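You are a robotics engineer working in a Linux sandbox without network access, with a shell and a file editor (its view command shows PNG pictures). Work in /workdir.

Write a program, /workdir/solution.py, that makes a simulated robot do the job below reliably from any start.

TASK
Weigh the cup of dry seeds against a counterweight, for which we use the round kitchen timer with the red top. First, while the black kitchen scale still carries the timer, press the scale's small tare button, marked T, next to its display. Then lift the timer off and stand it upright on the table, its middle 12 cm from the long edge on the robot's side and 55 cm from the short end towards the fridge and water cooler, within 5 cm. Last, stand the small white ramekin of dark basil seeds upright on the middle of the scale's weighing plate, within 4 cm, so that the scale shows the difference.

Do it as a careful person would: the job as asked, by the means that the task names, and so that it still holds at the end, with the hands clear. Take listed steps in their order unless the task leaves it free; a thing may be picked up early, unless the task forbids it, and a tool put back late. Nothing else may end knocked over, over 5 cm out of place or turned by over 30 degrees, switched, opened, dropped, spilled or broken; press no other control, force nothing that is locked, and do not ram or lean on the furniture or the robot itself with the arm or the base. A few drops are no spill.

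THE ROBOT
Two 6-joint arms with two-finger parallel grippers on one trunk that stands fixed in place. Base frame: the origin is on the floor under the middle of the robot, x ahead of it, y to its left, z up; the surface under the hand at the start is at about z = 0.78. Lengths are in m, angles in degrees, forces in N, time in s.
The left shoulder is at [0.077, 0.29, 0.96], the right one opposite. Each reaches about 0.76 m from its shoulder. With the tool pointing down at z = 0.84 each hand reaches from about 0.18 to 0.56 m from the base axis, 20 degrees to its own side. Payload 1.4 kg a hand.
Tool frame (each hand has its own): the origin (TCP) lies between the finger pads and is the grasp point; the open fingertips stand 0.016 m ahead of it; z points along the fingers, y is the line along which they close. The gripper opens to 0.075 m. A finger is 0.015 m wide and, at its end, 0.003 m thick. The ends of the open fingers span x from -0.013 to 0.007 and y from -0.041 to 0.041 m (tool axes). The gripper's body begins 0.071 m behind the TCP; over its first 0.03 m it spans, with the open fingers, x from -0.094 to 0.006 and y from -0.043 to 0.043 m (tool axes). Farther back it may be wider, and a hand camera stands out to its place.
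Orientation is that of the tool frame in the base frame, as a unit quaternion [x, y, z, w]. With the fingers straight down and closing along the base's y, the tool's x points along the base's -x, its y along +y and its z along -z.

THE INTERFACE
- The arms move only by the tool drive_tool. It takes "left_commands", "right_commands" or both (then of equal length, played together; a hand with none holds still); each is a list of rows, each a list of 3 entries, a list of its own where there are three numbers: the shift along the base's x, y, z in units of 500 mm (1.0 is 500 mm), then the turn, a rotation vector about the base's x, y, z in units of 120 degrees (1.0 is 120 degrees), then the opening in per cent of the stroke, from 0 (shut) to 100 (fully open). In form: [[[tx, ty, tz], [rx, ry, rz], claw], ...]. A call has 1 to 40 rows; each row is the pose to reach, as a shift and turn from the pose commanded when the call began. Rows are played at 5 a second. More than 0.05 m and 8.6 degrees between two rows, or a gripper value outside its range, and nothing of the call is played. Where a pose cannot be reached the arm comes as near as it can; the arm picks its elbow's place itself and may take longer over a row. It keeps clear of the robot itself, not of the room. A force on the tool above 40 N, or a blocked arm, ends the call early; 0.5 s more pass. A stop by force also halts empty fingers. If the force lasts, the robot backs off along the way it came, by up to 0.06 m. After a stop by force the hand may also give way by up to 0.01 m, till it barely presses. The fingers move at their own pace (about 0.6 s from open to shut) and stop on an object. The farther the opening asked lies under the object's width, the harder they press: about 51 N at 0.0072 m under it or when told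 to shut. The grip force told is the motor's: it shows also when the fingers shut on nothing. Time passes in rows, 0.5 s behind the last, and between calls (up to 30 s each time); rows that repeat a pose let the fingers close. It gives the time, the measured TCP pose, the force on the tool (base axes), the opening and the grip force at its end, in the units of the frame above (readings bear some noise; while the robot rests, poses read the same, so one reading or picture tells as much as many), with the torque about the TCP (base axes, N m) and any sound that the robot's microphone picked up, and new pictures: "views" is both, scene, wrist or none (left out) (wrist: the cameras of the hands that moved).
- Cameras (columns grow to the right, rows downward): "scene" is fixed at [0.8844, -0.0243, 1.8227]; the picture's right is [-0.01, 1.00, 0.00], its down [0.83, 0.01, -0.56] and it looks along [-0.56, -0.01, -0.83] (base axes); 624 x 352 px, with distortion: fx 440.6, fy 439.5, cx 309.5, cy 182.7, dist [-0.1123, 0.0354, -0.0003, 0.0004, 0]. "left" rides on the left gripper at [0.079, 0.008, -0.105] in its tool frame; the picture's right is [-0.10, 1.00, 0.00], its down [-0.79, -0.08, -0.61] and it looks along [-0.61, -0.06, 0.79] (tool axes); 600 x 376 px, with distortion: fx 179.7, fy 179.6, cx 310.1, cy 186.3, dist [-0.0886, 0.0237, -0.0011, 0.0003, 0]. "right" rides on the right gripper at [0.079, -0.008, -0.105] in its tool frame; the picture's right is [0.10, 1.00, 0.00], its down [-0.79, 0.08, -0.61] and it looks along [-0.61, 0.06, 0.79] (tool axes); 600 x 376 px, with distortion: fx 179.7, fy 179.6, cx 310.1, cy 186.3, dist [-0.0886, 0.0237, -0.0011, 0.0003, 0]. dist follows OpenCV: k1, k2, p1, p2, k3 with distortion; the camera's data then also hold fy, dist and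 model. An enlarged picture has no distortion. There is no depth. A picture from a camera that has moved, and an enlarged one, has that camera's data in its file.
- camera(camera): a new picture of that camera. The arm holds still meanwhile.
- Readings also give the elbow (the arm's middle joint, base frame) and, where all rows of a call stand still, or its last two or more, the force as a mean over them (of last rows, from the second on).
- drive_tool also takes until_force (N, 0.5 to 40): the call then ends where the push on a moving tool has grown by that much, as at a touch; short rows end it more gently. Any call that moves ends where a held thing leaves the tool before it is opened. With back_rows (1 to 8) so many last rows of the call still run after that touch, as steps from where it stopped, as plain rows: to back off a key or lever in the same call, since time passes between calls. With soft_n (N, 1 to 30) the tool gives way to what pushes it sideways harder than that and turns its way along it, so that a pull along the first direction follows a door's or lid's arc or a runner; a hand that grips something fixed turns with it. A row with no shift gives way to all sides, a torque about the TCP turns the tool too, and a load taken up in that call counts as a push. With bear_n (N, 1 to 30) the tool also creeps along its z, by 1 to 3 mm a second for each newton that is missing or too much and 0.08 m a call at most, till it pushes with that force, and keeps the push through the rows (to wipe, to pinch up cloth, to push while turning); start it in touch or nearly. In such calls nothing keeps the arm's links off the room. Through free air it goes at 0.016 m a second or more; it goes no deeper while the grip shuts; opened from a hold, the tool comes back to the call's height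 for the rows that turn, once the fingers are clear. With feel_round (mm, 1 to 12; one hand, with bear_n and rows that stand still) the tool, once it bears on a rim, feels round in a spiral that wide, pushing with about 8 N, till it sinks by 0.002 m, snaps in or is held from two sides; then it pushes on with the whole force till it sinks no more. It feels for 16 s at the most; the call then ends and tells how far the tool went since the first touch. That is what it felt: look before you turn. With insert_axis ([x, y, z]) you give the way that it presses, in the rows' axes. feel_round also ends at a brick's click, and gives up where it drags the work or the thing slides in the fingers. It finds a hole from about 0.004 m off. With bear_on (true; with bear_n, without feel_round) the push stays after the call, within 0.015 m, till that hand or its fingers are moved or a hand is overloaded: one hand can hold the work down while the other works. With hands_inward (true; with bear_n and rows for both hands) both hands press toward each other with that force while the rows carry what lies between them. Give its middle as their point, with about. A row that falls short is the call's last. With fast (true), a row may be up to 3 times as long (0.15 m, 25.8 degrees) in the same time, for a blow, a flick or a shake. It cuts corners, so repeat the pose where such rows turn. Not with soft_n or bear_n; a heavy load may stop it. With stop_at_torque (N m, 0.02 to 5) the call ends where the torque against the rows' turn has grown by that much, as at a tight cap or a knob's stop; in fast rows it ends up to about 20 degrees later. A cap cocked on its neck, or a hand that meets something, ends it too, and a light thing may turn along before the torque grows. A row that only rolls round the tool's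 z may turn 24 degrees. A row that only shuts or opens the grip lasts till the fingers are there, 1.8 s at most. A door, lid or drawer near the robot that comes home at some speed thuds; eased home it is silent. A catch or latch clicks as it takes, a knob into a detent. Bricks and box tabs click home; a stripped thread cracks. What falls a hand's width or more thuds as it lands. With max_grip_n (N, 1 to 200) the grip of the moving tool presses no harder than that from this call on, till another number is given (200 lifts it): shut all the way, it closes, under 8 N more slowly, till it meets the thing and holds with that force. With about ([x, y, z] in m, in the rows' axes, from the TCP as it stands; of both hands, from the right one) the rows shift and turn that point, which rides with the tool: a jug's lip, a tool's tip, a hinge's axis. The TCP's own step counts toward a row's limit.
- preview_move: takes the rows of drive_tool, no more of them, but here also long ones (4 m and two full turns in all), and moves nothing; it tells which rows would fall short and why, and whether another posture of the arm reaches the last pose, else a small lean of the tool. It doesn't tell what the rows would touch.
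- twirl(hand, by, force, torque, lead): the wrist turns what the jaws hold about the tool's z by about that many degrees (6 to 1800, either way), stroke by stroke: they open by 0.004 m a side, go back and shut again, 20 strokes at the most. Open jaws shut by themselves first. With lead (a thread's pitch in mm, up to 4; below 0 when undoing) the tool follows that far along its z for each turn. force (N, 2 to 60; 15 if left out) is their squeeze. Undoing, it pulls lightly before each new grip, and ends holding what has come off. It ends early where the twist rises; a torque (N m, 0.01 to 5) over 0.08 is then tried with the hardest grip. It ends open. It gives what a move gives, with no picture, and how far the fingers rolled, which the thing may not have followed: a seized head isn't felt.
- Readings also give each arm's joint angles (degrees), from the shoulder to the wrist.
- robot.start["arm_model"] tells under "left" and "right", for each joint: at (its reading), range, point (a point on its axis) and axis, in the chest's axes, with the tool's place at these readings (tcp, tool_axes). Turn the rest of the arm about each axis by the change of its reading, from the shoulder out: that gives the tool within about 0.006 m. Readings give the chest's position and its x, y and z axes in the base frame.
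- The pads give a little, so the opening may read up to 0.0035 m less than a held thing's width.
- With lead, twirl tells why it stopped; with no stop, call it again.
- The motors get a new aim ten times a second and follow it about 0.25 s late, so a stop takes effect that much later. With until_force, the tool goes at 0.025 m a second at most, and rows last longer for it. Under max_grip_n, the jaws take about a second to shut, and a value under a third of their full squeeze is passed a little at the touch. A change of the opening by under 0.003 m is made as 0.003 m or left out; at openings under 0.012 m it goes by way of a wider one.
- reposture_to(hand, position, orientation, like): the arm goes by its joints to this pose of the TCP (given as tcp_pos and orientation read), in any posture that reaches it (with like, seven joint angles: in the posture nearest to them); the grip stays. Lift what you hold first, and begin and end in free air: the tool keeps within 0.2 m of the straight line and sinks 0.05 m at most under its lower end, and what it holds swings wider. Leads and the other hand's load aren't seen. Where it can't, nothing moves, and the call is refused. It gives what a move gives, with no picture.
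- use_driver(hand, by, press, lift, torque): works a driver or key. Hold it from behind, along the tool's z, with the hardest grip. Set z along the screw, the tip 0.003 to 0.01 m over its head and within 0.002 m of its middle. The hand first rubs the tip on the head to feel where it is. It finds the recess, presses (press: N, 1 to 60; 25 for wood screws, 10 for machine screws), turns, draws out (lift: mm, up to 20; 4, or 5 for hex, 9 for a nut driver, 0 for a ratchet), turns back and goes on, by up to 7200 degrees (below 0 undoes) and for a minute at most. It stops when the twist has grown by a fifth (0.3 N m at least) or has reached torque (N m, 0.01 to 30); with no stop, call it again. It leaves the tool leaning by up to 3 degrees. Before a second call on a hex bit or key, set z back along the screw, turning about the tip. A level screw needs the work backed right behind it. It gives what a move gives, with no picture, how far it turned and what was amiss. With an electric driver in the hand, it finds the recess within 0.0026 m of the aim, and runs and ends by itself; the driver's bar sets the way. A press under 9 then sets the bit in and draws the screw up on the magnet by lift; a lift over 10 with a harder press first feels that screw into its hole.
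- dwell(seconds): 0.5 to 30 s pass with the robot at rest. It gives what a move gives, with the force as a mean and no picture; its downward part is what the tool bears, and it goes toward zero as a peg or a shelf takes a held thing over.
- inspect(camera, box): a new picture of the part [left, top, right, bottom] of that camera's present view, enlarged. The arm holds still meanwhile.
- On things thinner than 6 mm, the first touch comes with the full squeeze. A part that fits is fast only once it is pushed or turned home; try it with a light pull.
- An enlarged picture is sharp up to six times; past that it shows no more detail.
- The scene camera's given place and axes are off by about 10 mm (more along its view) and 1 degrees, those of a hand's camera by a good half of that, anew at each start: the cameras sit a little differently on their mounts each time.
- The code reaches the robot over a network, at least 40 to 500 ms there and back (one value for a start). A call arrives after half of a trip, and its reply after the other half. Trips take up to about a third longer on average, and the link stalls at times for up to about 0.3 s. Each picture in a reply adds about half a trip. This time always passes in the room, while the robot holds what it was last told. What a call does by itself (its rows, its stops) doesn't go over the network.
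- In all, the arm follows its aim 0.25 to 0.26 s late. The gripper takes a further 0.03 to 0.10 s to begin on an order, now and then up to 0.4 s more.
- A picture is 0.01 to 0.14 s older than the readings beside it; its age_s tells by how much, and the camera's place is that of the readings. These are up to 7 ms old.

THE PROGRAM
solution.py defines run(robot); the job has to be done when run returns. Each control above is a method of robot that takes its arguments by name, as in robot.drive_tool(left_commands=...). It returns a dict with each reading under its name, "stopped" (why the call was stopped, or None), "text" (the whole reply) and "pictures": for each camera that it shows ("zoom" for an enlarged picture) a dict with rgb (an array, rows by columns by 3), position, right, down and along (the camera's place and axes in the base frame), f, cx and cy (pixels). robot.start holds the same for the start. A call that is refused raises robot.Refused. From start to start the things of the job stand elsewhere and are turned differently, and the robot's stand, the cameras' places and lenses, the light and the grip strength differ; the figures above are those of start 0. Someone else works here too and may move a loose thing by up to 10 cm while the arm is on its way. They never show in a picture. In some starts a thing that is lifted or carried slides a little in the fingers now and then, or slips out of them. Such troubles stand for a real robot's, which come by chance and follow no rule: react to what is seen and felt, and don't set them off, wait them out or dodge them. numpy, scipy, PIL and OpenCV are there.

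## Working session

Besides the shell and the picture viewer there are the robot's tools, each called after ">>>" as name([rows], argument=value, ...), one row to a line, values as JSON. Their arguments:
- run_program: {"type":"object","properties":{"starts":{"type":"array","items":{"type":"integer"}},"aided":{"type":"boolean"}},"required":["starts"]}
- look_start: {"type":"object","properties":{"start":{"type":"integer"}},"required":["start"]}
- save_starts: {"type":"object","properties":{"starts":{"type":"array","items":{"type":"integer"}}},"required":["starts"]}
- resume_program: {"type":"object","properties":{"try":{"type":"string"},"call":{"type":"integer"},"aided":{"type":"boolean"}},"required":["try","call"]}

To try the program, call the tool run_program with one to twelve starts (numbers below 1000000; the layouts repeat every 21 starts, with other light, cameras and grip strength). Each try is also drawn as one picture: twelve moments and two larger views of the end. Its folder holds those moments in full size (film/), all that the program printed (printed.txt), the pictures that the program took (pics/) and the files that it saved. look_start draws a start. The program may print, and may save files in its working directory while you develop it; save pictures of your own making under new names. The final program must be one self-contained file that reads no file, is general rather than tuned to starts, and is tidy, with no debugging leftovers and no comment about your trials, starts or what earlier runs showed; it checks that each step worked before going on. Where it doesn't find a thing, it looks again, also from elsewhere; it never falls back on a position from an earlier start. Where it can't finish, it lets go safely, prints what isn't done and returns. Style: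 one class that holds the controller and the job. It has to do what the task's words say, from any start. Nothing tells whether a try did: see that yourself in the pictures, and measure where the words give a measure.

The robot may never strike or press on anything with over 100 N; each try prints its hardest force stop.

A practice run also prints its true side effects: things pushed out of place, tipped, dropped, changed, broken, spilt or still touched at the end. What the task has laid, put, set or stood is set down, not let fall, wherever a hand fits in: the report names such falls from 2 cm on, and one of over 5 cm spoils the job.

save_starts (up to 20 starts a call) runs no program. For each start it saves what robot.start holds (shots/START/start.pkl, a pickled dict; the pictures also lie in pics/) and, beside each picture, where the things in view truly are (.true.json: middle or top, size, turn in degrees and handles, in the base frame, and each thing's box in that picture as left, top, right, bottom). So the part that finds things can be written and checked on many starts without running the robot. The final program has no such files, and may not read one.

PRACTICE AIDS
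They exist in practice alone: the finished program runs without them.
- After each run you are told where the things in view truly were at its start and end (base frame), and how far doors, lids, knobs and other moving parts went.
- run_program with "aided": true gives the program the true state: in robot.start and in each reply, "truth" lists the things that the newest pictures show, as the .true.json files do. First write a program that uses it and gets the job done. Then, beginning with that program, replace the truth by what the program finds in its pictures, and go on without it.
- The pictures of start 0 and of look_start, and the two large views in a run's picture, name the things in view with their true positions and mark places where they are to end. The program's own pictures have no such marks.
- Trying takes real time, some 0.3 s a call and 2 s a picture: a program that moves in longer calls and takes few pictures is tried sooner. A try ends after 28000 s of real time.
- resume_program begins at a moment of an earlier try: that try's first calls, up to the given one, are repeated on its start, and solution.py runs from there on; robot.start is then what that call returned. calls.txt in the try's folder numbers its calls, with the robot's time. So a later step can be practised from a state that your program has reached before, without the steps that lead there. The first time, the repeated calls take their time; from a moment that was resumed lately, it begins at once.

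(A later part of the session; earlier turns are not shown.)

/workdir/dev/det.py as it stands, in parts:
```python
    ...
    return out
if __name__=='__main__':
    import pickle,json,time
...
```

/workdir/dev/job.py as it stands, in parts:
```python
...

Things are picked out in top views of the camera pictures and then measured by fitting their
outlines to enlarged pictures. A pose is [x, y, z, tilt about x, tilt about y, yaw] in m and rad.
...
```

```bash
cd /workdir; cut -c1-260 runs/005_start0/trace.txt
```

```text
1 inspect scene enlarge<sight<prepare
     fit [0.3198, 0.0157, 0.7848] [-0.3, -0.7, -0.6] q1.00 guess [0.326, 0.014]
     shows_mark True
2 inspect scene enlarge<sight<prepare
     fit [0.4232, 0.0151, 0.7843] [-0.4, -1.1, -0.0] q1.00 guess [0.424, 0.014]
3 inspect scene enlarge<sight<prepare
     fit [0.3828, -0.1487, 0.7798] [-0.9, -1.2, -0.0] q0.99 guess [0.388, -0.148]
4 t6.2 move<calibrate<prepare l d[-30.0, 293.7, 29.8] p[0.2795, 0.4203, 1.0208] F[-1.7, -2.2, -3.0] w0.0751 g0   timer[0.403, 0.02, 0.815] t0 mekin[0.358, -0.145, 0.803] t0
5 camera left picture<calibrate<prepare
6 inspect left enlarge<calibrate<prepare
     fit [0.0035, -0.0015, -0.0027] [0.5, 0.2, -0.0] q0.65 guess [0.0, 0.0]
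7 t10.9 move<calibrate<prepare r d[-20.6, -276.0, 30.3] p[0.2793, -0.419, 1.0205] F[-5.2, 3.7, -2.9] w0.0751 g0   timer[0.403, 0.02, 0.815] t0 mekin[0.358, -0.145, 0.803] t0
8 camera right picture<calibrate<prepare
9 inspect right enlarge<calibrate<prepare
     fit [0.0083, 0.0008, -0.004] [-0.2, 0.3, 0.0] q0.65 guess [0.0, 0.0]
10 t14.5 grip<tare r d[0.0, 0.0, 0.0] p[0.2796, -0.4189, 1.0206] F[-2.9, 0.5, -1.5] w0.0000 g35   timer[0.403, 0.02, 0.815] t0 mekin[0.358, -0.145, 0.803] t0
11 t18.3 move<home_in<tare r d[37.6, 377.5, -105.6] p[0.3144, -0.045, 0.9142] F[-3.1, -2.7, -1.3] w0.0000 g36   timer[0.403, 0.02, 0.815] t0 mekin[0.358, -0.145, 0.803] t0
12 camera right picture<sight<home_in<tare
13 inspect right enlarge<sight<home_in<tare
     fit [0.3023, 0.0159, 0.7979] [-0.9, 0.7, -3.1] q1.00 guess [0.302, 0.014]
     shows_mark True
14 t21.4 move<home_in<tare r d[-15.7, 5.6, -61.7] p[0.3035, -0.0361, 0.8577] F[-0.1, -0.9, 2.8] w0.0000 g35   timer[0.403, 0.02, 0.815] t0 mekin[0.358, -0.145, 0.803] t0
15 t22.7 move<home_in<tare r d[-4.8, -3.3, -5.2] p[0.2995, -0.0405, 0.8502] F[2.1, 2.4, 1.2] w0.0000 g35   timer[0.403, 0.02, 0.815] t0 mekin[0.358, -0.145, 0.803] t0
16 t24.0 move<home_in<tare r d[-0.8, 1.1, 2.3] p[0.2977, -0.0389, 0.8503] F[0.9, -0.4, 0.4] w0.0000 g35   timer[0.403, 0.02, 0.815] t0 mekin[0.358, -0.145, 0.803] t0
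17 t25.5 move<home_in<tare r d[1.0, -0.5, 2.2] p[0.2979, -0.0394, 0.8503] F[0.5, 1.0, -1.1] w0.0000 g36   timer[0.403, 0.02, 0.815] t0 mekin[0.358, -0.145, 0.803] t0
18 camera right picture<sight<home_in<tare
19 inspect right enlarge<sight<home_in<tare
     fit [0.4193, -0.1422, 0.8067] [-1.4, -1.6, -181.7] q0.60 guess [0.434, -0.142]
20 inspect right enlarge<sight<home_in<tare
     fit [0.3039, 0.0162, 0.797] [-0.7, 0.6, -3.3] q1.00 guess [0.304, 0.018]
     shows_mark True
21 t29.6 move<home_in<tare r d[1.5, -0.8, -23.7] p[0.2997, -0.0386, 0.8318] F[2.5, 3.0, 1.5] w0.0000 g36   timer[0.403, 0.02, 0.815] t0 mekin[0.358, -0.145, 0.803] t0
22 t30.9 move<home_in<tare r d[-0.3, -1.6, -5.2] p[0.2988, -0.0397, 0.8266] F[-0.1, -0.1, 1.4] w0.0000 g35   timer[0.403, 0.02, 0.815] t0 mekin[0.358, -0.145, 0.803] t0
23 camera right picture<sight<home_in<tare
24 inspect right enlarge<sight<home_in<tare
     fit [0.4283, -0.1085, 0.7924] [3.2, -0.1, 56.3] q0.38 guess [0.412, -0.109]
25 inspect right enlarge<sight<home_in<tare
     fit [0.3049, 0.0161, 0.7965] [-0.7, 0.7, -3.4] q0.97 guess [0.302, 0.017]
     shows_mark True
26 t36.3 tare r d[1.2, -0.9, -32.6] p[0.3001, -0.0404, 0.8151] F[-1.4, 0.3, 1.5] w0.0000 g35 stopped in row 8 (right hand): the force on the tool changed by as much as was asked; the commanded pose now lies on the row's line, as far along as the tool got ['hea
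27 t37.8 move<tare r d[-0.1, -0.2, 40.9] p[0.2967, -0.0446, 0.8488] F[-0.2, 0.6, -4.5] w0.0000 g36   timer[0.403, 0.02, 0.815] t0 mekin[0.358, -0.145, 0.803] t0
28 camera right picture<sight<shows_zero<tare
29 inspect right enlarge<sight<shows_zero<tare
     fit [0.3047, 0.0155, 0.797] [-0.7, 0.6, -3.4] q1.00 guess [0.305, 0.016]
     shows_mark True
     reads_zero True
30 camera left picture<measure_goal
31 inspect left enlarge<sight<measure_goal
     fit [0.3178, 0.036, 0.7907] [1.9, -1.9, 1.8] q1.00 guess [0.317, 0.046]
     shows_mark True
     timer_goal [ 0.07103723  0.17819499 -0.018     ]
32 t43.2 move<rise<park r d[0.0, 0.0, 66.2] p[0.2974, -0.0447, 0.9134] F[0.0, -0.7, -4.6] w0.0000 g35   timer[0.403, 0.02, 0.815] t0 mekin[0.358, -0.145, 0.803] t0
33 t47.0 move<park<nearer_hand r d[-17.4, -375.3, 106.6] p[0.2818, -0.416, 1.0266] F[0.8, -0.1, 0.8] w0.0000 g36   timer[0.403, 0.02, 0.815] t0 mekin[0.358, -0.145, 0.803] t0
34 t51.0 move<home_in<pick l d[139.5, -403.0, -106.2] p[0.4179, 0.0207, 0.918] F[-2.7, 2.6, 0.0] w0.0751 g0   timer[0.403, 0.02, 0.815] t0 mekin[0.358, -0.145, 0.803] t0
35 camera left picture<sight<home_in<pick<bring
36 inspect left enlarge<sight<home_in<pick<bring
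     fit [0.4057, 0.0038, 0.8045] [-3.8, -2.9, 0.0] q1.00 guess [0.409, -0.003]
37 t53.7 move<home_in<pick l d[-21.5, -6.4, -3.0] p[0.3999, 0.0127, 0.9082] F[7.0, -4.9, 1.0] w0.0751 g0   timer[0.403, 0.02, 0.815] t0 mekin[0.358, -0.145, 0.803] t0
38 camera left picture<sight<home_in<pick<bring
39 inspect left enlarge<sight<home_in<pick<bring
     fit [0.4043, 0.0039, 0.8066] [-4.0, -2.9, 0.0] q1.00 guess [0.412, -0.005]
40 t56.3 move<home_in<pick l d[-4.2, 1.2, -13.2] p[0.3951, 0.0143, 0.8947] F[5.1, -4.5, 0.6] w0.0751 g0   timer[0.403, 0.02, 0.815] t0 mekin[0.358, -0.145, 0.803] t0
41 camera left picture<sight<home_in<pick<bring
42 inspect left enlarge<sight<home_in<pick<bring
     fit [0.4041, 0.0052, 0.8066] [-4.0, -2.8, -0.0] q0.82 guess [0.409, -0.001]
43 t61.7 pick<bring l d[1.1, -0.1, -62.0] p[0.3972, 0.0116, 0.8425] F[-2.3, 1.2, 2.1] w0.0751 g0   timer[0.354, 0.069, 0.815] t0 mekin[0.358, -0.145, 0.803] t0
44 camera left picture<sight<pick<bring
45 inspect left enlarge<sight<pick<bring
     fit [0.3512, 0.0551, 0.8014] [-3.9, -2.4, 0.0] q1.00 guess [0.352, 0.053]
46 t65.0 move<rise<let_go l d[0.0, 0.0, 72.5] p[0.3938, 0.0151, 0.8997] F[-0.4, 0.5, -2.1] w0.0751 g0   timer[0.354, 0.069, 0.815] t0 mekin[0.358, -0.145, 0.803] t0
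47 t66.4 move<rise<let_go l d[3.4, -3.5, 15.3] p[0.3984, 0.0115, 0.9168] F[-0.4, 0.0, -2.3] w0.0751 g0   timer[0.354, 0.069, 0.815] t0 mekin[0.358, -0.145, 0.803] t0
48 camera left picture<sight<find<bring
49 inspect left enlarge<sight<find<bring
     fit [0.354, 0.0524, 0.8027] [-3.8, -2.6, 0.0] q0.54 guess [0.364, 0.042]
50 camera scene picture<sight<find<bring
51 t72.7 move<views<find l d[-118.4, 408.5, 103.2] p[0.2789, 0.4164, 1.0265] F[-1.2, -2.2, -1.4] w0.0751 g0   timer[0.354, 0.069, 0.815] t0 mekin[0.358, -0.145, 0.803] t0
52 camera left picture<sight<find<bring
53 inspect left enlarge<sight<find<bring
     fit [0.3718, 0.085, 0.7913] [0.5, -2.4, -0.0] q0.99 guess [0.368, 0.084]
54 t77.4 move<home_in<pick l d[79.3, -330.9, -111.5] p[0.3584, 0.0886, 0.9172] F[-1.7, 2.6, 0.2] w0.0751 g0   timer[0.354, 0.069, 0.815] t0 mekin[0.358, -0.145, 0.803] t0
55 camera left picture<sight<home_in<pick<bring
56 inspect left enlarge<sight<home_in<pick<bring
     fit [0.3576, 0.0547, 0.8059] [-3.8, -2.9, 0.0] q1.00 guess [0.364, 0.045]
57 t80.1 move<home_in<pick l d[-9.9, -23.6, -2.2] p[0.3464, 0.0656, 0.9137] F[-0.5, 0.7, 0.4] w0.0751 g0   timer[0.354, 0.069, 0.815] t0 mekin[0.358, -0.145, 0.803] t0
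58 camera left picture<sight<home_in<pick<bring
59 inspect left enlarge<sight<home_in<pick<bring
     fit [0.3562, 0.0545, 0.8058] [-3.8, -2.8, 0.0] q1.00 guess [0.362, 0.048]
60 t82.7 move<home_in<pick l d[0.9, -1.0, -19.8] p[0.3526, 0.0613, 0.8998] F[1.7, -1.8, 3.3] w0.0751 g0   timer[0.354, 0.069, 0.815] t0 mekin[0.358, -0.145, 0.803] t0
61 t84.2 move<home_in<pick l d[-5.3, 3.3, -5.9] p[0.347, 0.0649, 0.8914] F[2.2, -2.6, 2.5] w0.0751 g0   timer[0.354, 0.069, 0.815] t0 mekin[0.358, -0.145, 0.803] t0
62 t85.5 move<home_in<pick l d[0.3, -0.3, 2.5] p[0.346, 0.0653, 0.8902] F[0.3, -0.8, 0.2] w0.0751 g0   timer[0.354, 0.069, 0.815] t0 mekin[0.358, -0.145, 0.803] t0
63 t86.8 move<home_in<pick l d[1.3, -0.7, 3.7] p[0.3461, 0.0652, 0.8907] F[0.7, -1.1, -1.0] w0.0751 g0   timer[0.354, 0.069, 0.815] t0 mekin[0.358, -0.145, 0.803] t0
64 camera left picture<sight<home_in<pick<bring
65 inspect left enlarge<sight<home_in<pick<bring
     fit [0.3555, 0.0559, 0.806] [-3.8, -2.8, 0.0] q0.81 guess [0.359, 0.05]
66 t92.2 pick<bring l d[1.8, -0.8, -58.6] p[0.3491, 0.0618, 0.8405] F[-0.5, -0.1, 2.4] w0.0751 g0   timer[0.354, 0.069, 0.815] t0 mekin[0.358, -0.145, 0.803] t0
67 camera left picture<sight<pick<bring
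68 inspect left enlarge<sight<pick<bring
     fit [0.362, 0.0506, 0.7927] [2.6, 3.3, -0.0] q0.56 guess [0.365, 0.044]
69 inspect left enlarge<sight<pick<bring
     fit [0.3585, 0.0388, 0.7926] [-2.3, 5.5, 0.0] q0.61 guess [0.379, 0.006]
70 t97.1 move<rise<let_go l d[0.0, 0.0, 74.5] p[0.347, 0.0646, 0.9029] F[-0.2, -0.2, -3.1] w0.0751 g0   timer[0.354, 0.069, 0.815] t0 mekin[0.358, -0.145, 0.803] t0
71 t98.5 move<rise<let_go l d[2.1, -2.8, 12.1] p[0.349, 0.0622, 0.9152] F[1.0, -0.2, -2.6] w0.0751 g0   timer[0.354, 0.069, 0.815] t0 mekin[0.358, -0.145, 0.803] t0
72 camera left picture<sight<find<bring
73 inspect left enlarge<sight<find<bring
     fit [0.356, 0.0541, 0.8064] [-3.9, -2.9, 0.0] q1.00 guess [0.362, 0.046]
74 camera left picture<sight<home_in<pick<bring
75 inspect left enlarge<sight<home_in<pick<bring
     fit [0.3561, 0.0539, 0.8063] [-3.9, -2.9, -0.0] q1.00 guess [0.363, 0.047]
76 t102.5 move<home_in<pick l d[-1.9, 2.1, -20.5] p[0.3499, 0.0621, 0.9071] F[0.8, -0.6, 3.3] w0.0751 g0   timer[0.354, 0.069, 0.815] t0 mekin[0.358, -0.145, 0.803] t0
77 t103.9 move<home_in<pick l d[-2.8, 2.2, -12.4] p[0.347, 0.064, 0.8935] F[-0.3, -0.1, 1.8] w0.0751 g0   timer[0.354, 0.069, 0.815] t0 mekin[0.358, -0.145, 0.803] t0
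78 camera left picture<sight<home_in<pick<bring
79 inspect left enlarge<sight<home_in<pick<bring
     fit [0.3551, 0.0556, 0.8052] [-3.8, -2.8, 0.0] q0.83 guess [0.359, 0.049]
80 t109.4 pick<bring l d[0.3, 0.4, -62.0] p[0.3476, 0.0641, 0.8324] F[-0.4, -0.2, 2.4] w0.0751 g0   timer[0.354, 0.069, 0.815] t0 mekin[0.358, -0.145, 0.803] t0
81 camera left picture<sight<pick<bring
82 inspect left enlarge<sight<pick<bring
     fit [0.3857, 0.0363, 0.7828] [5.9, 4.2, -0.0] q0.57 guess [0.371, 0.047]
83 inspect left enlarge<sight<pick<bring
     fit [0.3604, 0.0387, 0.7966] [-4.5, 1.9, -0.0] q0.46 guess [0.393, -0.009]
84 t114.0 grip<pick<bring l d[0.0, 0.0, 0.0] p[0.3476, 0.064, 0.832] F[0.1, 0.0, 2.8] w0.0609 g52   timer[0.354, 0.069, 0.815] t0 mekin[0.358, -0.145, 0.803] t0
85 t115.4 move<carry<bring l d[0.0, 0.0, 16.0] p[0.3395, 0.0696, 0.8337] F[0.7, 0.6, -4.7] w0.0609 g51   timer[0.345, 0.076, 0.816] t3 mekin[0.358, -0.145, 0.803] t0
86 t116.9 move<carry<bring l d[8.1, -5.6, 14.3] p[0.3469, 0.0654, 0.8469] F[1.0, -1.4, -4.1] w0.0609 g51   timer[0.352, 0.07, 0.829] t1 mekin[0.358, -0.145, 0.803] t0
87 t119.5 move<carry<bring l d[26.2, 91.0, 1.1] p[0.3732, 0.1515, 0.8513] F[3.6, -0.9, -1.8] w0.0609 g51   timer[0.378, 0.155, 0.835] t0 mekin[0.358, -0.145, 0.803] t0
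88 t120.8 move<carry<bring l d[-0.1, 4.9, -3.3] p[0.3746, 0.1573, 0.8489] F[0.7, -1.1, -3.3] w0.0609 g51   timer[0.379, 0.16, 0.833] t1 mekin[0.358, -0.145, 0.803] t0
89 t122.2 move<carry<bring l d[-1.5, -0.9, -18.9] p[0.3745, 0.1572, 0.8346] F[-3.3, -0.5, -0.3] w0.0609 g51   timer[0.38, 0.16, 0.819] t1 mekin[0.358, -0.145, 0.803] t0
90 t123.6 move<carry<bring l d[-1.4, -0.8, -4.6] p[0.3702, 0.1571, 0.8279] F[-3.4, 1.5, -1.0] w0.0609 g51   timer[0.376, 0.162, 0.812] t1 mekin[0.358, -0.145, 0.803] t0
91 t125.3 move<carry<bring l d[12.7, 34.2, 2.1] p[0.3831, 0.1905, 0.8275] F[-0.4, -1.1, -4.4] w0.0609 g51   timer[0.388, 0.192, 0.812] t1 mekin[0.358, -0.145, 0.803] t0
92 t127.7 touch_down<carry<bring l d[-0.2, 0.8, -27.5] p[0.3859, 0.1891, 0.8127] F[0.6, 0.2, 0.1] w0.0609 g51 stopped in row 7 (left hand): the force on the tool changed by as much as was asked; the commanded pose now lies on the row's line, as far along as th
93 t129.5 grip<let_go<bring l d[0.0, 0.0, 0.0] p[0.3859, 0.1889, 0.8127] F[-0.5, -0.5, 0.1] w0.0748 g0   timer[0.391, 0.192, 0.797] t0 mekin[0.358, -0.145, 0.803] t0
94 t131.9 move<rise<let_go l d[0.0, 0.0, 102.3] p[0.3833, 0.1909, 0.9088] F[-1.3, 1.2, -2.7] w0.0748 g0   timer[0.391, 0.192, 0.797] t0 mekin[0.358, -0.145, 0.803] t0
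95 camera left picture<sight<find<bring
96 inspect left enlarge<sight<find<bring
     fit [0.3988, 0.1834, 0.7861] [-2.3, -3.9, -0.0] q1.00 guess [0.388, 0.188]
97 t136.2 move<park<nearer_hand l d[-103.3, 229.1, 111.2] p[0.2815, 0.4156, 1.0255] F[-2.7, -1.6, -2.5] w0.0748 g0   timer[0.391, 0.192, 0.797] t0 mekin[0.358, -0.145, 0.803] t0
98 t137.9 grip<pick<bring r d[0.0, 0.0, 0.0] p[0.2817, -0.4167, 1.0266] F[-0.6, 0.4, -0.6] w0.0299 g0   timer[0.391, 0.192, 0.797] t0 mekin[0.358, -0.145, 0.803] t0
99 t140.8 move<home_in<pick r d[114.7, 228.3, -111.6] p[0.3966, -0.1894, 0.9206] F[-0.1, -1.2, 1.6] w0.0299 g0   timer[0.391, 0.192, 0.797] t0 mekin[0.358, -0.145, 0.803] t0
100 camera right picture<sight<home_in<pick<bring
101 inspect right enlarge<sight<home_in<pick<bring
     fit [0.3584, -0.146, 0.7789] [-0.8, 1.0, 0.0] q0.85 guess [0.353, -0.153]
102 t144.0 move<home_in<pick r d[-20.4, 6.3, -5.6] p[0.376, -0.1834, 0.9085] F[5.2, 0.8, 0.2] w0.0299 g0   timer[0.391, 0.192, 0.797] t0 mekin[0.358, -0.145, 0.803] t0
103 camera right picture<sight<home_in<pick<bring
104 inspect right enlarge<sight<home_in<pick<bring
     fit [0.3581, -0.1477, 0.779] [-0.8, 1.2, -0.0] q0.88 guess [0.351, -0.154]
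105 t147.1 move<home_in<pick r d[-0.1, -1.6, -57.5] p[0.3769, -0.1841, 0.8568] F[0.9, 1.0, 2.7] w0.0299 g0   timer[0.391, 0.192, 0.797] t0 mekin[0.358, -0.145, 0.803] t0
106 t148.4 move<home_in<pick r d[-1.0, -0.9, -5.8] p[0.3749, -0.1851, 0.8487] F[1.8, 1.7, 0.4] w0.0299 g0   timer[0.391, 0.192, 0.797] t0 mekin[0.358, -0.145, 0.803] t0
107 t149.8 move<home_in<pick r d[1.0, 0.1, 2.3] p[0.3737, -0.1851, 0.8484] F[-3.5, -0.8, -0.8] w0.0299 g0   timer[0.391, 0.192, 0.797] t0 mekin[0.358, -0.145, 0.803] t0
108 t151.1 move<home_in<pick r d[2.2, 0.1, 2.6] p[0.3768, -0.1844, 0.8509] F[-4.6, -0.4, -0.5] w0.0299 g0   timer[0.391, 0.192, 0.797] t0 mekin[0.358, -0.145, 0.803] t0
109 camera right picture<sight<home_in<pick<bring
110 inspect right enlarge<sight<home_in<pick<bring
     fit [0.3596, -0.1476, 0.7783] [-0.8, 1.4, 0.0] q0.84 guess [0.351, -0.16]
111 t155.5 pick<bring r d[-0.4, -1.4, -34.6] p[0.3796, -0.1846, 0.821] F[-0.8, 0.9, 3.9] w0.0299 g0   timer[0.391, 0.192, 0.797] t0 mekin[0.358, -0.145, 0.803] t0
112 camera right picture<sight<pick<bring
113 t157.5 move<pick<bring r d[-3.2, -1.2, -4.7] p[0.3747, -0.186, 0.813] F[-2.8, -0.7, 1.1] w0.0299 g0   timer[0.391, 0.192, 0.797] t0 mekin[0.358, -0.145, 0.803] t0
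114 t158.9 move<pick<bring r d[1.7, 0.2, 3.3] p[0.3751, -0.1878, 0.8133] F[-1.3, 0.6, -1.4] w0.0299 g0   timer[0.391, 0.192, 0.797] t0 mekin[0.358, -0.145, 0.803] t0
115 t160.3 move<pick<bring r d[1.3, 2.0, 3.0] p[0.3751, -0.187, 0.8134] F[-1.4, -0.6, -1.6] w0.0299 g0   timer[0.391, 0.192, 0.797] t0 mekin[0.358, -0.145, 0.803] t0
116 t161.7 move<pick<bring r d[1.3, 1.2, 2.9] p[0.3756, -0.1858, 0.8153] F[0.9, 1.0, -2.6] w0.0299 g0   timer[0.391, 0.192, 0.797] t0 mekin[0.358, -0.145, 0.803] t0
117 t163.5 grip<pick<bring r d[0.0, 0.0, 0.0] p[0.3742, -0.1846, 0.8163] F[-0.8, 0.5, -0.9] w0.0064 g52   timer[0.391, 0.192, 0.797] t0 mekin[0.361, -0.145, 0.803] t1
118 t164.8 move<carry<bring r d[0.0, 0.0, 16.0] p[0.3712, -0.1869, 0.8263] F[-0.1, 0.0, -3.7] w0.0064 g51   timer[0.391, 0.192, 0.797] t0 mekin[0.358, -0.148, 0.813] t2
119 t166.2 move<carry<bring r d[3.0, 2.3, 6.0] p[0.3749, -0.1856, 0.8342] F[2.0, 0.9, -4.3] w0.0064 g51   timer[0.391, 0.192, 0.797] t0 mekin[0.362, -0.146, 0.821] t1
120 t167.5 move<carry<bring r d[0.7, 5.0, -1.9] p[0.3736, -0.1821, 0.8343] F[-2.4, -1.6, -2.5] w0.0064 g51   timer[0.391, 0.192, 0.797] t0 mekin[0.361, -0.143, 0.821] t1
121 t168.9 move<carry<bring r d[2.0, 1.5, 16.0] p[0.3759, -0.1809, 0.8455] F[-2.0, -0.6, -4.7] w0.0064 g52   timer[0.391, 0.192, 0.797] t0 mekin[0.362, -0.142, 0.832] t1
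122 t170.2 move<carry<bring r d[-0.3, 0.3, 4.8] p[0.3764, -0.1807, 0.8505] F[0.9, -0.3, -3.9] w0.0064 g51   timer[0.391, 0.192, 0.797] t0 mekin[0.363, -0.142, 0.837] t1
123 t174.1 move<carry<bring r d[54.7, 157.5, -0.2] p[0.4346, -0.0246, 0.8562] F[-4.7, -2.6, -1.8] w0.0064 g51   timer[0.391, 0.192, 0.797] t0 mekin[0.413, 0.01, 0.841] t1
124 t175.4 move<carry<bring r d[-3.5, 1.4, -5.9] p[0.4316, -0.0229, 0.8507] F[-4.1, -2.5, -2.1] w0.0064 g51   timer[0.391, 0.192, 0.797] t0 mekin[0.41, 0.012, 0.836] t1
125 t178.0 touch_down<carry<bring r d[-0.5, -0.3, -30.4] p[0.4343, -0.0198, 0.8361] F[-1.0, -1.8, -0.1] w0.0064 g50 stopped in row 8 (right hand): the force on the tool changed by as much as was asked; the commanded pose now lies on the row's line, as far alon
126 t179.7 grip<let_go<bring r d[0.0, 0.0, 0.0] p[0.4357, -0.0183, 0.8364] F[-0.1, 1.0, -0.5] w0.0304 g0   timer[0.391, 0.192, 0.797] t0 mekin[0.412, 0.015, 0.821] t0
127 t181.9 move<rise<let_go r d[0.0, 0.0, 78.6] p[0.4345, -0.0184, 0.9054] F[-0.1, -0.7, -2.2] w0.0304 g0   timer[0.391, 0.192, 0.797] t0 mekin[0.412, 0.015, 0.821] t0
128 camera right picture<sight<find<bring
129 inspect right enlarge<sight<find<bring
     fit [0.4129, 0.0132, 0.799] [-0.7, 0.9, -0.0] q0.84 guess [0.414, 0.014]
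130 t188.1 move<park r d[-154.5, -401.6, 114.6] p[0.2798, -0.4153, 1.0277] F[-4.8, 3.6, -4.0] w0.0304 g0   timer[0.391, 0.192, 0.797] t0 mekin[0.412, 0.015, 0.821] t0
```

View /workdir/runs/005_start0/film.png

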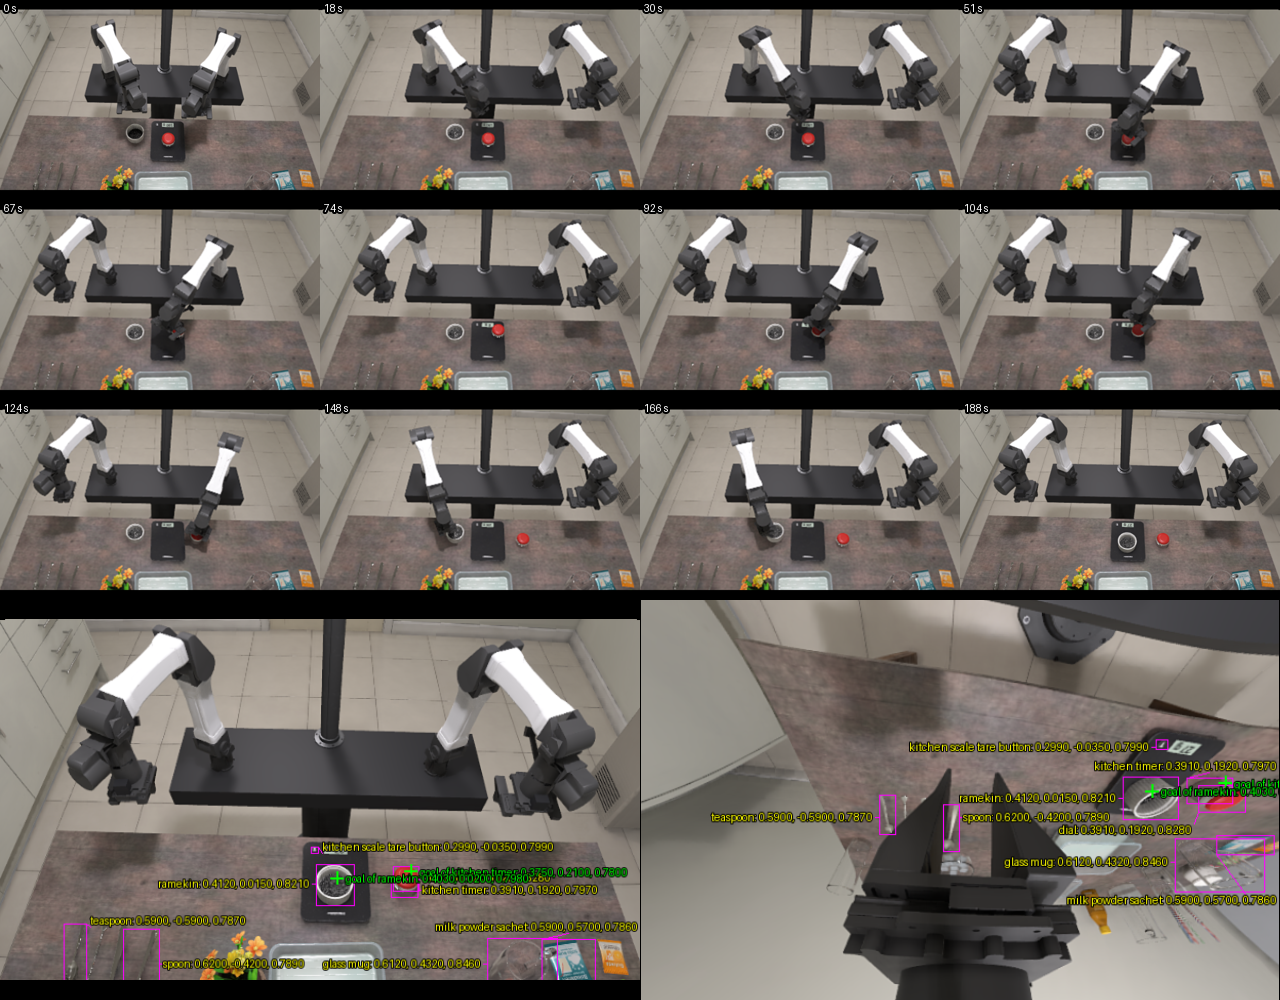

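```bash
cd /workdir/dev; cat > sheet.py <<'E'
import sys,pickle,cv2,numpy as np
def sheet(ims,out,cols=2):
    t=[]
    for n,im in ims:
        s=min(624/im.shape[1],376/im.shape[0],1); im=cv2.resize(im,None,fx=s,fy=s,interpolation=cv2.INTER_AREA) if s<1 else im
        o=np.zeros((376,624,3),np.uint8); im=im[:376,:624]; o[:im.shape[0],:im.shape[1]]=im[:,:,::-1]; cv2.putText(o,str(n),(5,20),0,0.6,(0,255,255),1); t.append(o)
    while len(t)%cols: t.append(np.zeros_like(t[0]))
    cv2.imwrite(out,np.vstack([np.hstack(t[i:i+cols]) for i in range(0,len(t),cols)]))
if __name__=='__main__':
    L=pickle.load(open(f'../runs/{sys.argv[1]}/log.pkl','rb'))
    sheet([(f'{i} {L[i][0]}',p['rgb']) for i in map(int,sys.argv[2:]) for p in L[i][2]['pictures'].values()],'a.png')
E
python3 sheet.py 005_start0 25 29 50 49 67 68 112 128; python3 - <<'E'
import pickle
L=pickle.load(open('../runs/005_start0/log.pkl','rb'))
for i in (26,92): print(L[i][2]['text'][:900]); print([k for k in L[i][2]])
print([t for t in L[26][2]['truth'] if 'button' in t['name']])
print([t for t in L[27][2]['truth'] if 'button' in t['name']])
E
```

```text
time: 36.3
left_tcp_pos: [0.2802, 0.4209, 1.0212]
left_orientation: [-0.001, 1.0, 0.005, 0.001]
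left_wrist_force: [0.1, 0.0, 0.4]
left_wrist_torque: [0.0, 0.0, 0.02]
left_width: 0.0751
left_grasp_force: 0.1
left_joint angles: [-24.3, 4.3, 0.0, 90.8, 84.6, 90.5, -24.2]
left_elbow: [0.096, 0.316, 1.2229]
right_tcp_pos: [0.3001, -0.0404, 0.8151]
right_orientation: [-0.39, 0.897, 0.084, 0.192]
right_wrist_force: [-1.4, 0.3, 1.5]
right_wrist_torque: [-0.07, -0.01, -0.02]
right_width: 0.0
right_grasp_force: 35.2
right_joint angles: [47.2, 17.6, 0.0, 125.3, 12.9, 90.0, 0.2]
right_elbow: [0.1279, -0.227, 1.2119]
right joints allow a turn about the tool's z of: [120.0, -120.0]
chest position: [-0.0, 0.0, 0.96]
chest axes: [[1.0, 0.0, 0.0], [0.0, 1.0, 0.0], [0.0, 0.0, 1.0]]
heard: click
stopped in row 8 (right hand): the force on the tool changed by as much as was asked; the commanded pose now lie
['stopped', 'text', 'time', 'left_tcp_pos', 'left_orientation', 'left_wrist_force', 'left_wrist_torque', 'left_width', 'left_grasp_force', 'left_joint angles', 'left_elbow', 'right_tcp_pos', 'right_orientation', 'right_wrist_force', 'right_wrist_torque', 'right_width', 'right_grasp_force', 'right_joint angles', 'right_elbow', "right joints allow a turn about the tool's z of", 'chest position', 'chest axes', 'heard', 'stopped in row 8 (right hand)', 'truth', 'pictures']
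time: 127.7
left_tcp_pos: [0.3859, 0.1891, 0.8127]
left_orientation: [0.157, 0.952, -0.053, 0.255]
left_wrist_force: [0.6, 0.2, 0.1]
left_wrist_torque: [0.07, 0.06, -0.01]
left_width: 0.0609
left_grasp_force: 51.2
left_joint angles: [18.0, 13.0, 0.0, 134.6, 2.1, 88.4, -0.3]
left_elbow: [0.135, 0.275, 1.2169]
right_tcp_pos: [0.2816, -0.4167, 1.0266]
right_orientation: [0.001, 1.0, 0.002, 0.006]
right_wrist_force: [-0.1, -0.7, -0.3]
right_wrist_torque: [-0.01, -0.01, -0.01]
right_width: 0.0
right_grasp_force: 35.2
right_joint angles: [-24.0, 4.2, 0.0, 89.4, 85.7, 89.5, -23.9]
right_elbow: [0.0959, -0.3158, 1.2231]
left joints allow a turn about the tool's z of: [120.0, -120.0]
chest position: [-0.0, 0.0, 0.96]
chest axes: [[1.0, 0.0, 0.0], [0.0, 1.0, 0.0], [0.0, 0.0, 1.0]]
stopped in row 7 (left hand): the force on the tool changed by as much as was asked; the commanded pose now lies on th
['stopped', 'text', 'time', 'left_tcp_pos', 'left_orientation', 'left_wrist_force', 'left_wrist_torque', 'left_width', 'left_grasp_force', 'left_joint angles', 'left_elbow', 'right_tcp_pos', 'right_orientation', 'right_wrist_force', 'right_wrist_torque', 'right_width', 'right_grasp_force', 'right_joint angles', 'right_elbow', "left joints allow a turn about the tool's z of", 'chest position', 'chest axes', 'stopped in row 7 (left hand)', 'truth', 'pictures']
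[{'name': 'kitchen scale tare button', 'centre': [0.299, -0.035, 0.798], 'handles': [[0.299, -0.035, 0.8]], 'moves': 'slides', 'axis': [0.0, 0.0, -1.0], 'now': 0.0007, 'shut_open': [0.0, 0.002]}]
[{'name': 'kitchen scale tare button', 'centre': [0.299, -0.035, 0.799], 'handles': [[0.299, -0.035, 0.801]], 'moves': 'slides', 'axis': [0.0, 0.0, -1.0], 'now': -0.0, 'shut_open': [0.0, 0.002]}]
```

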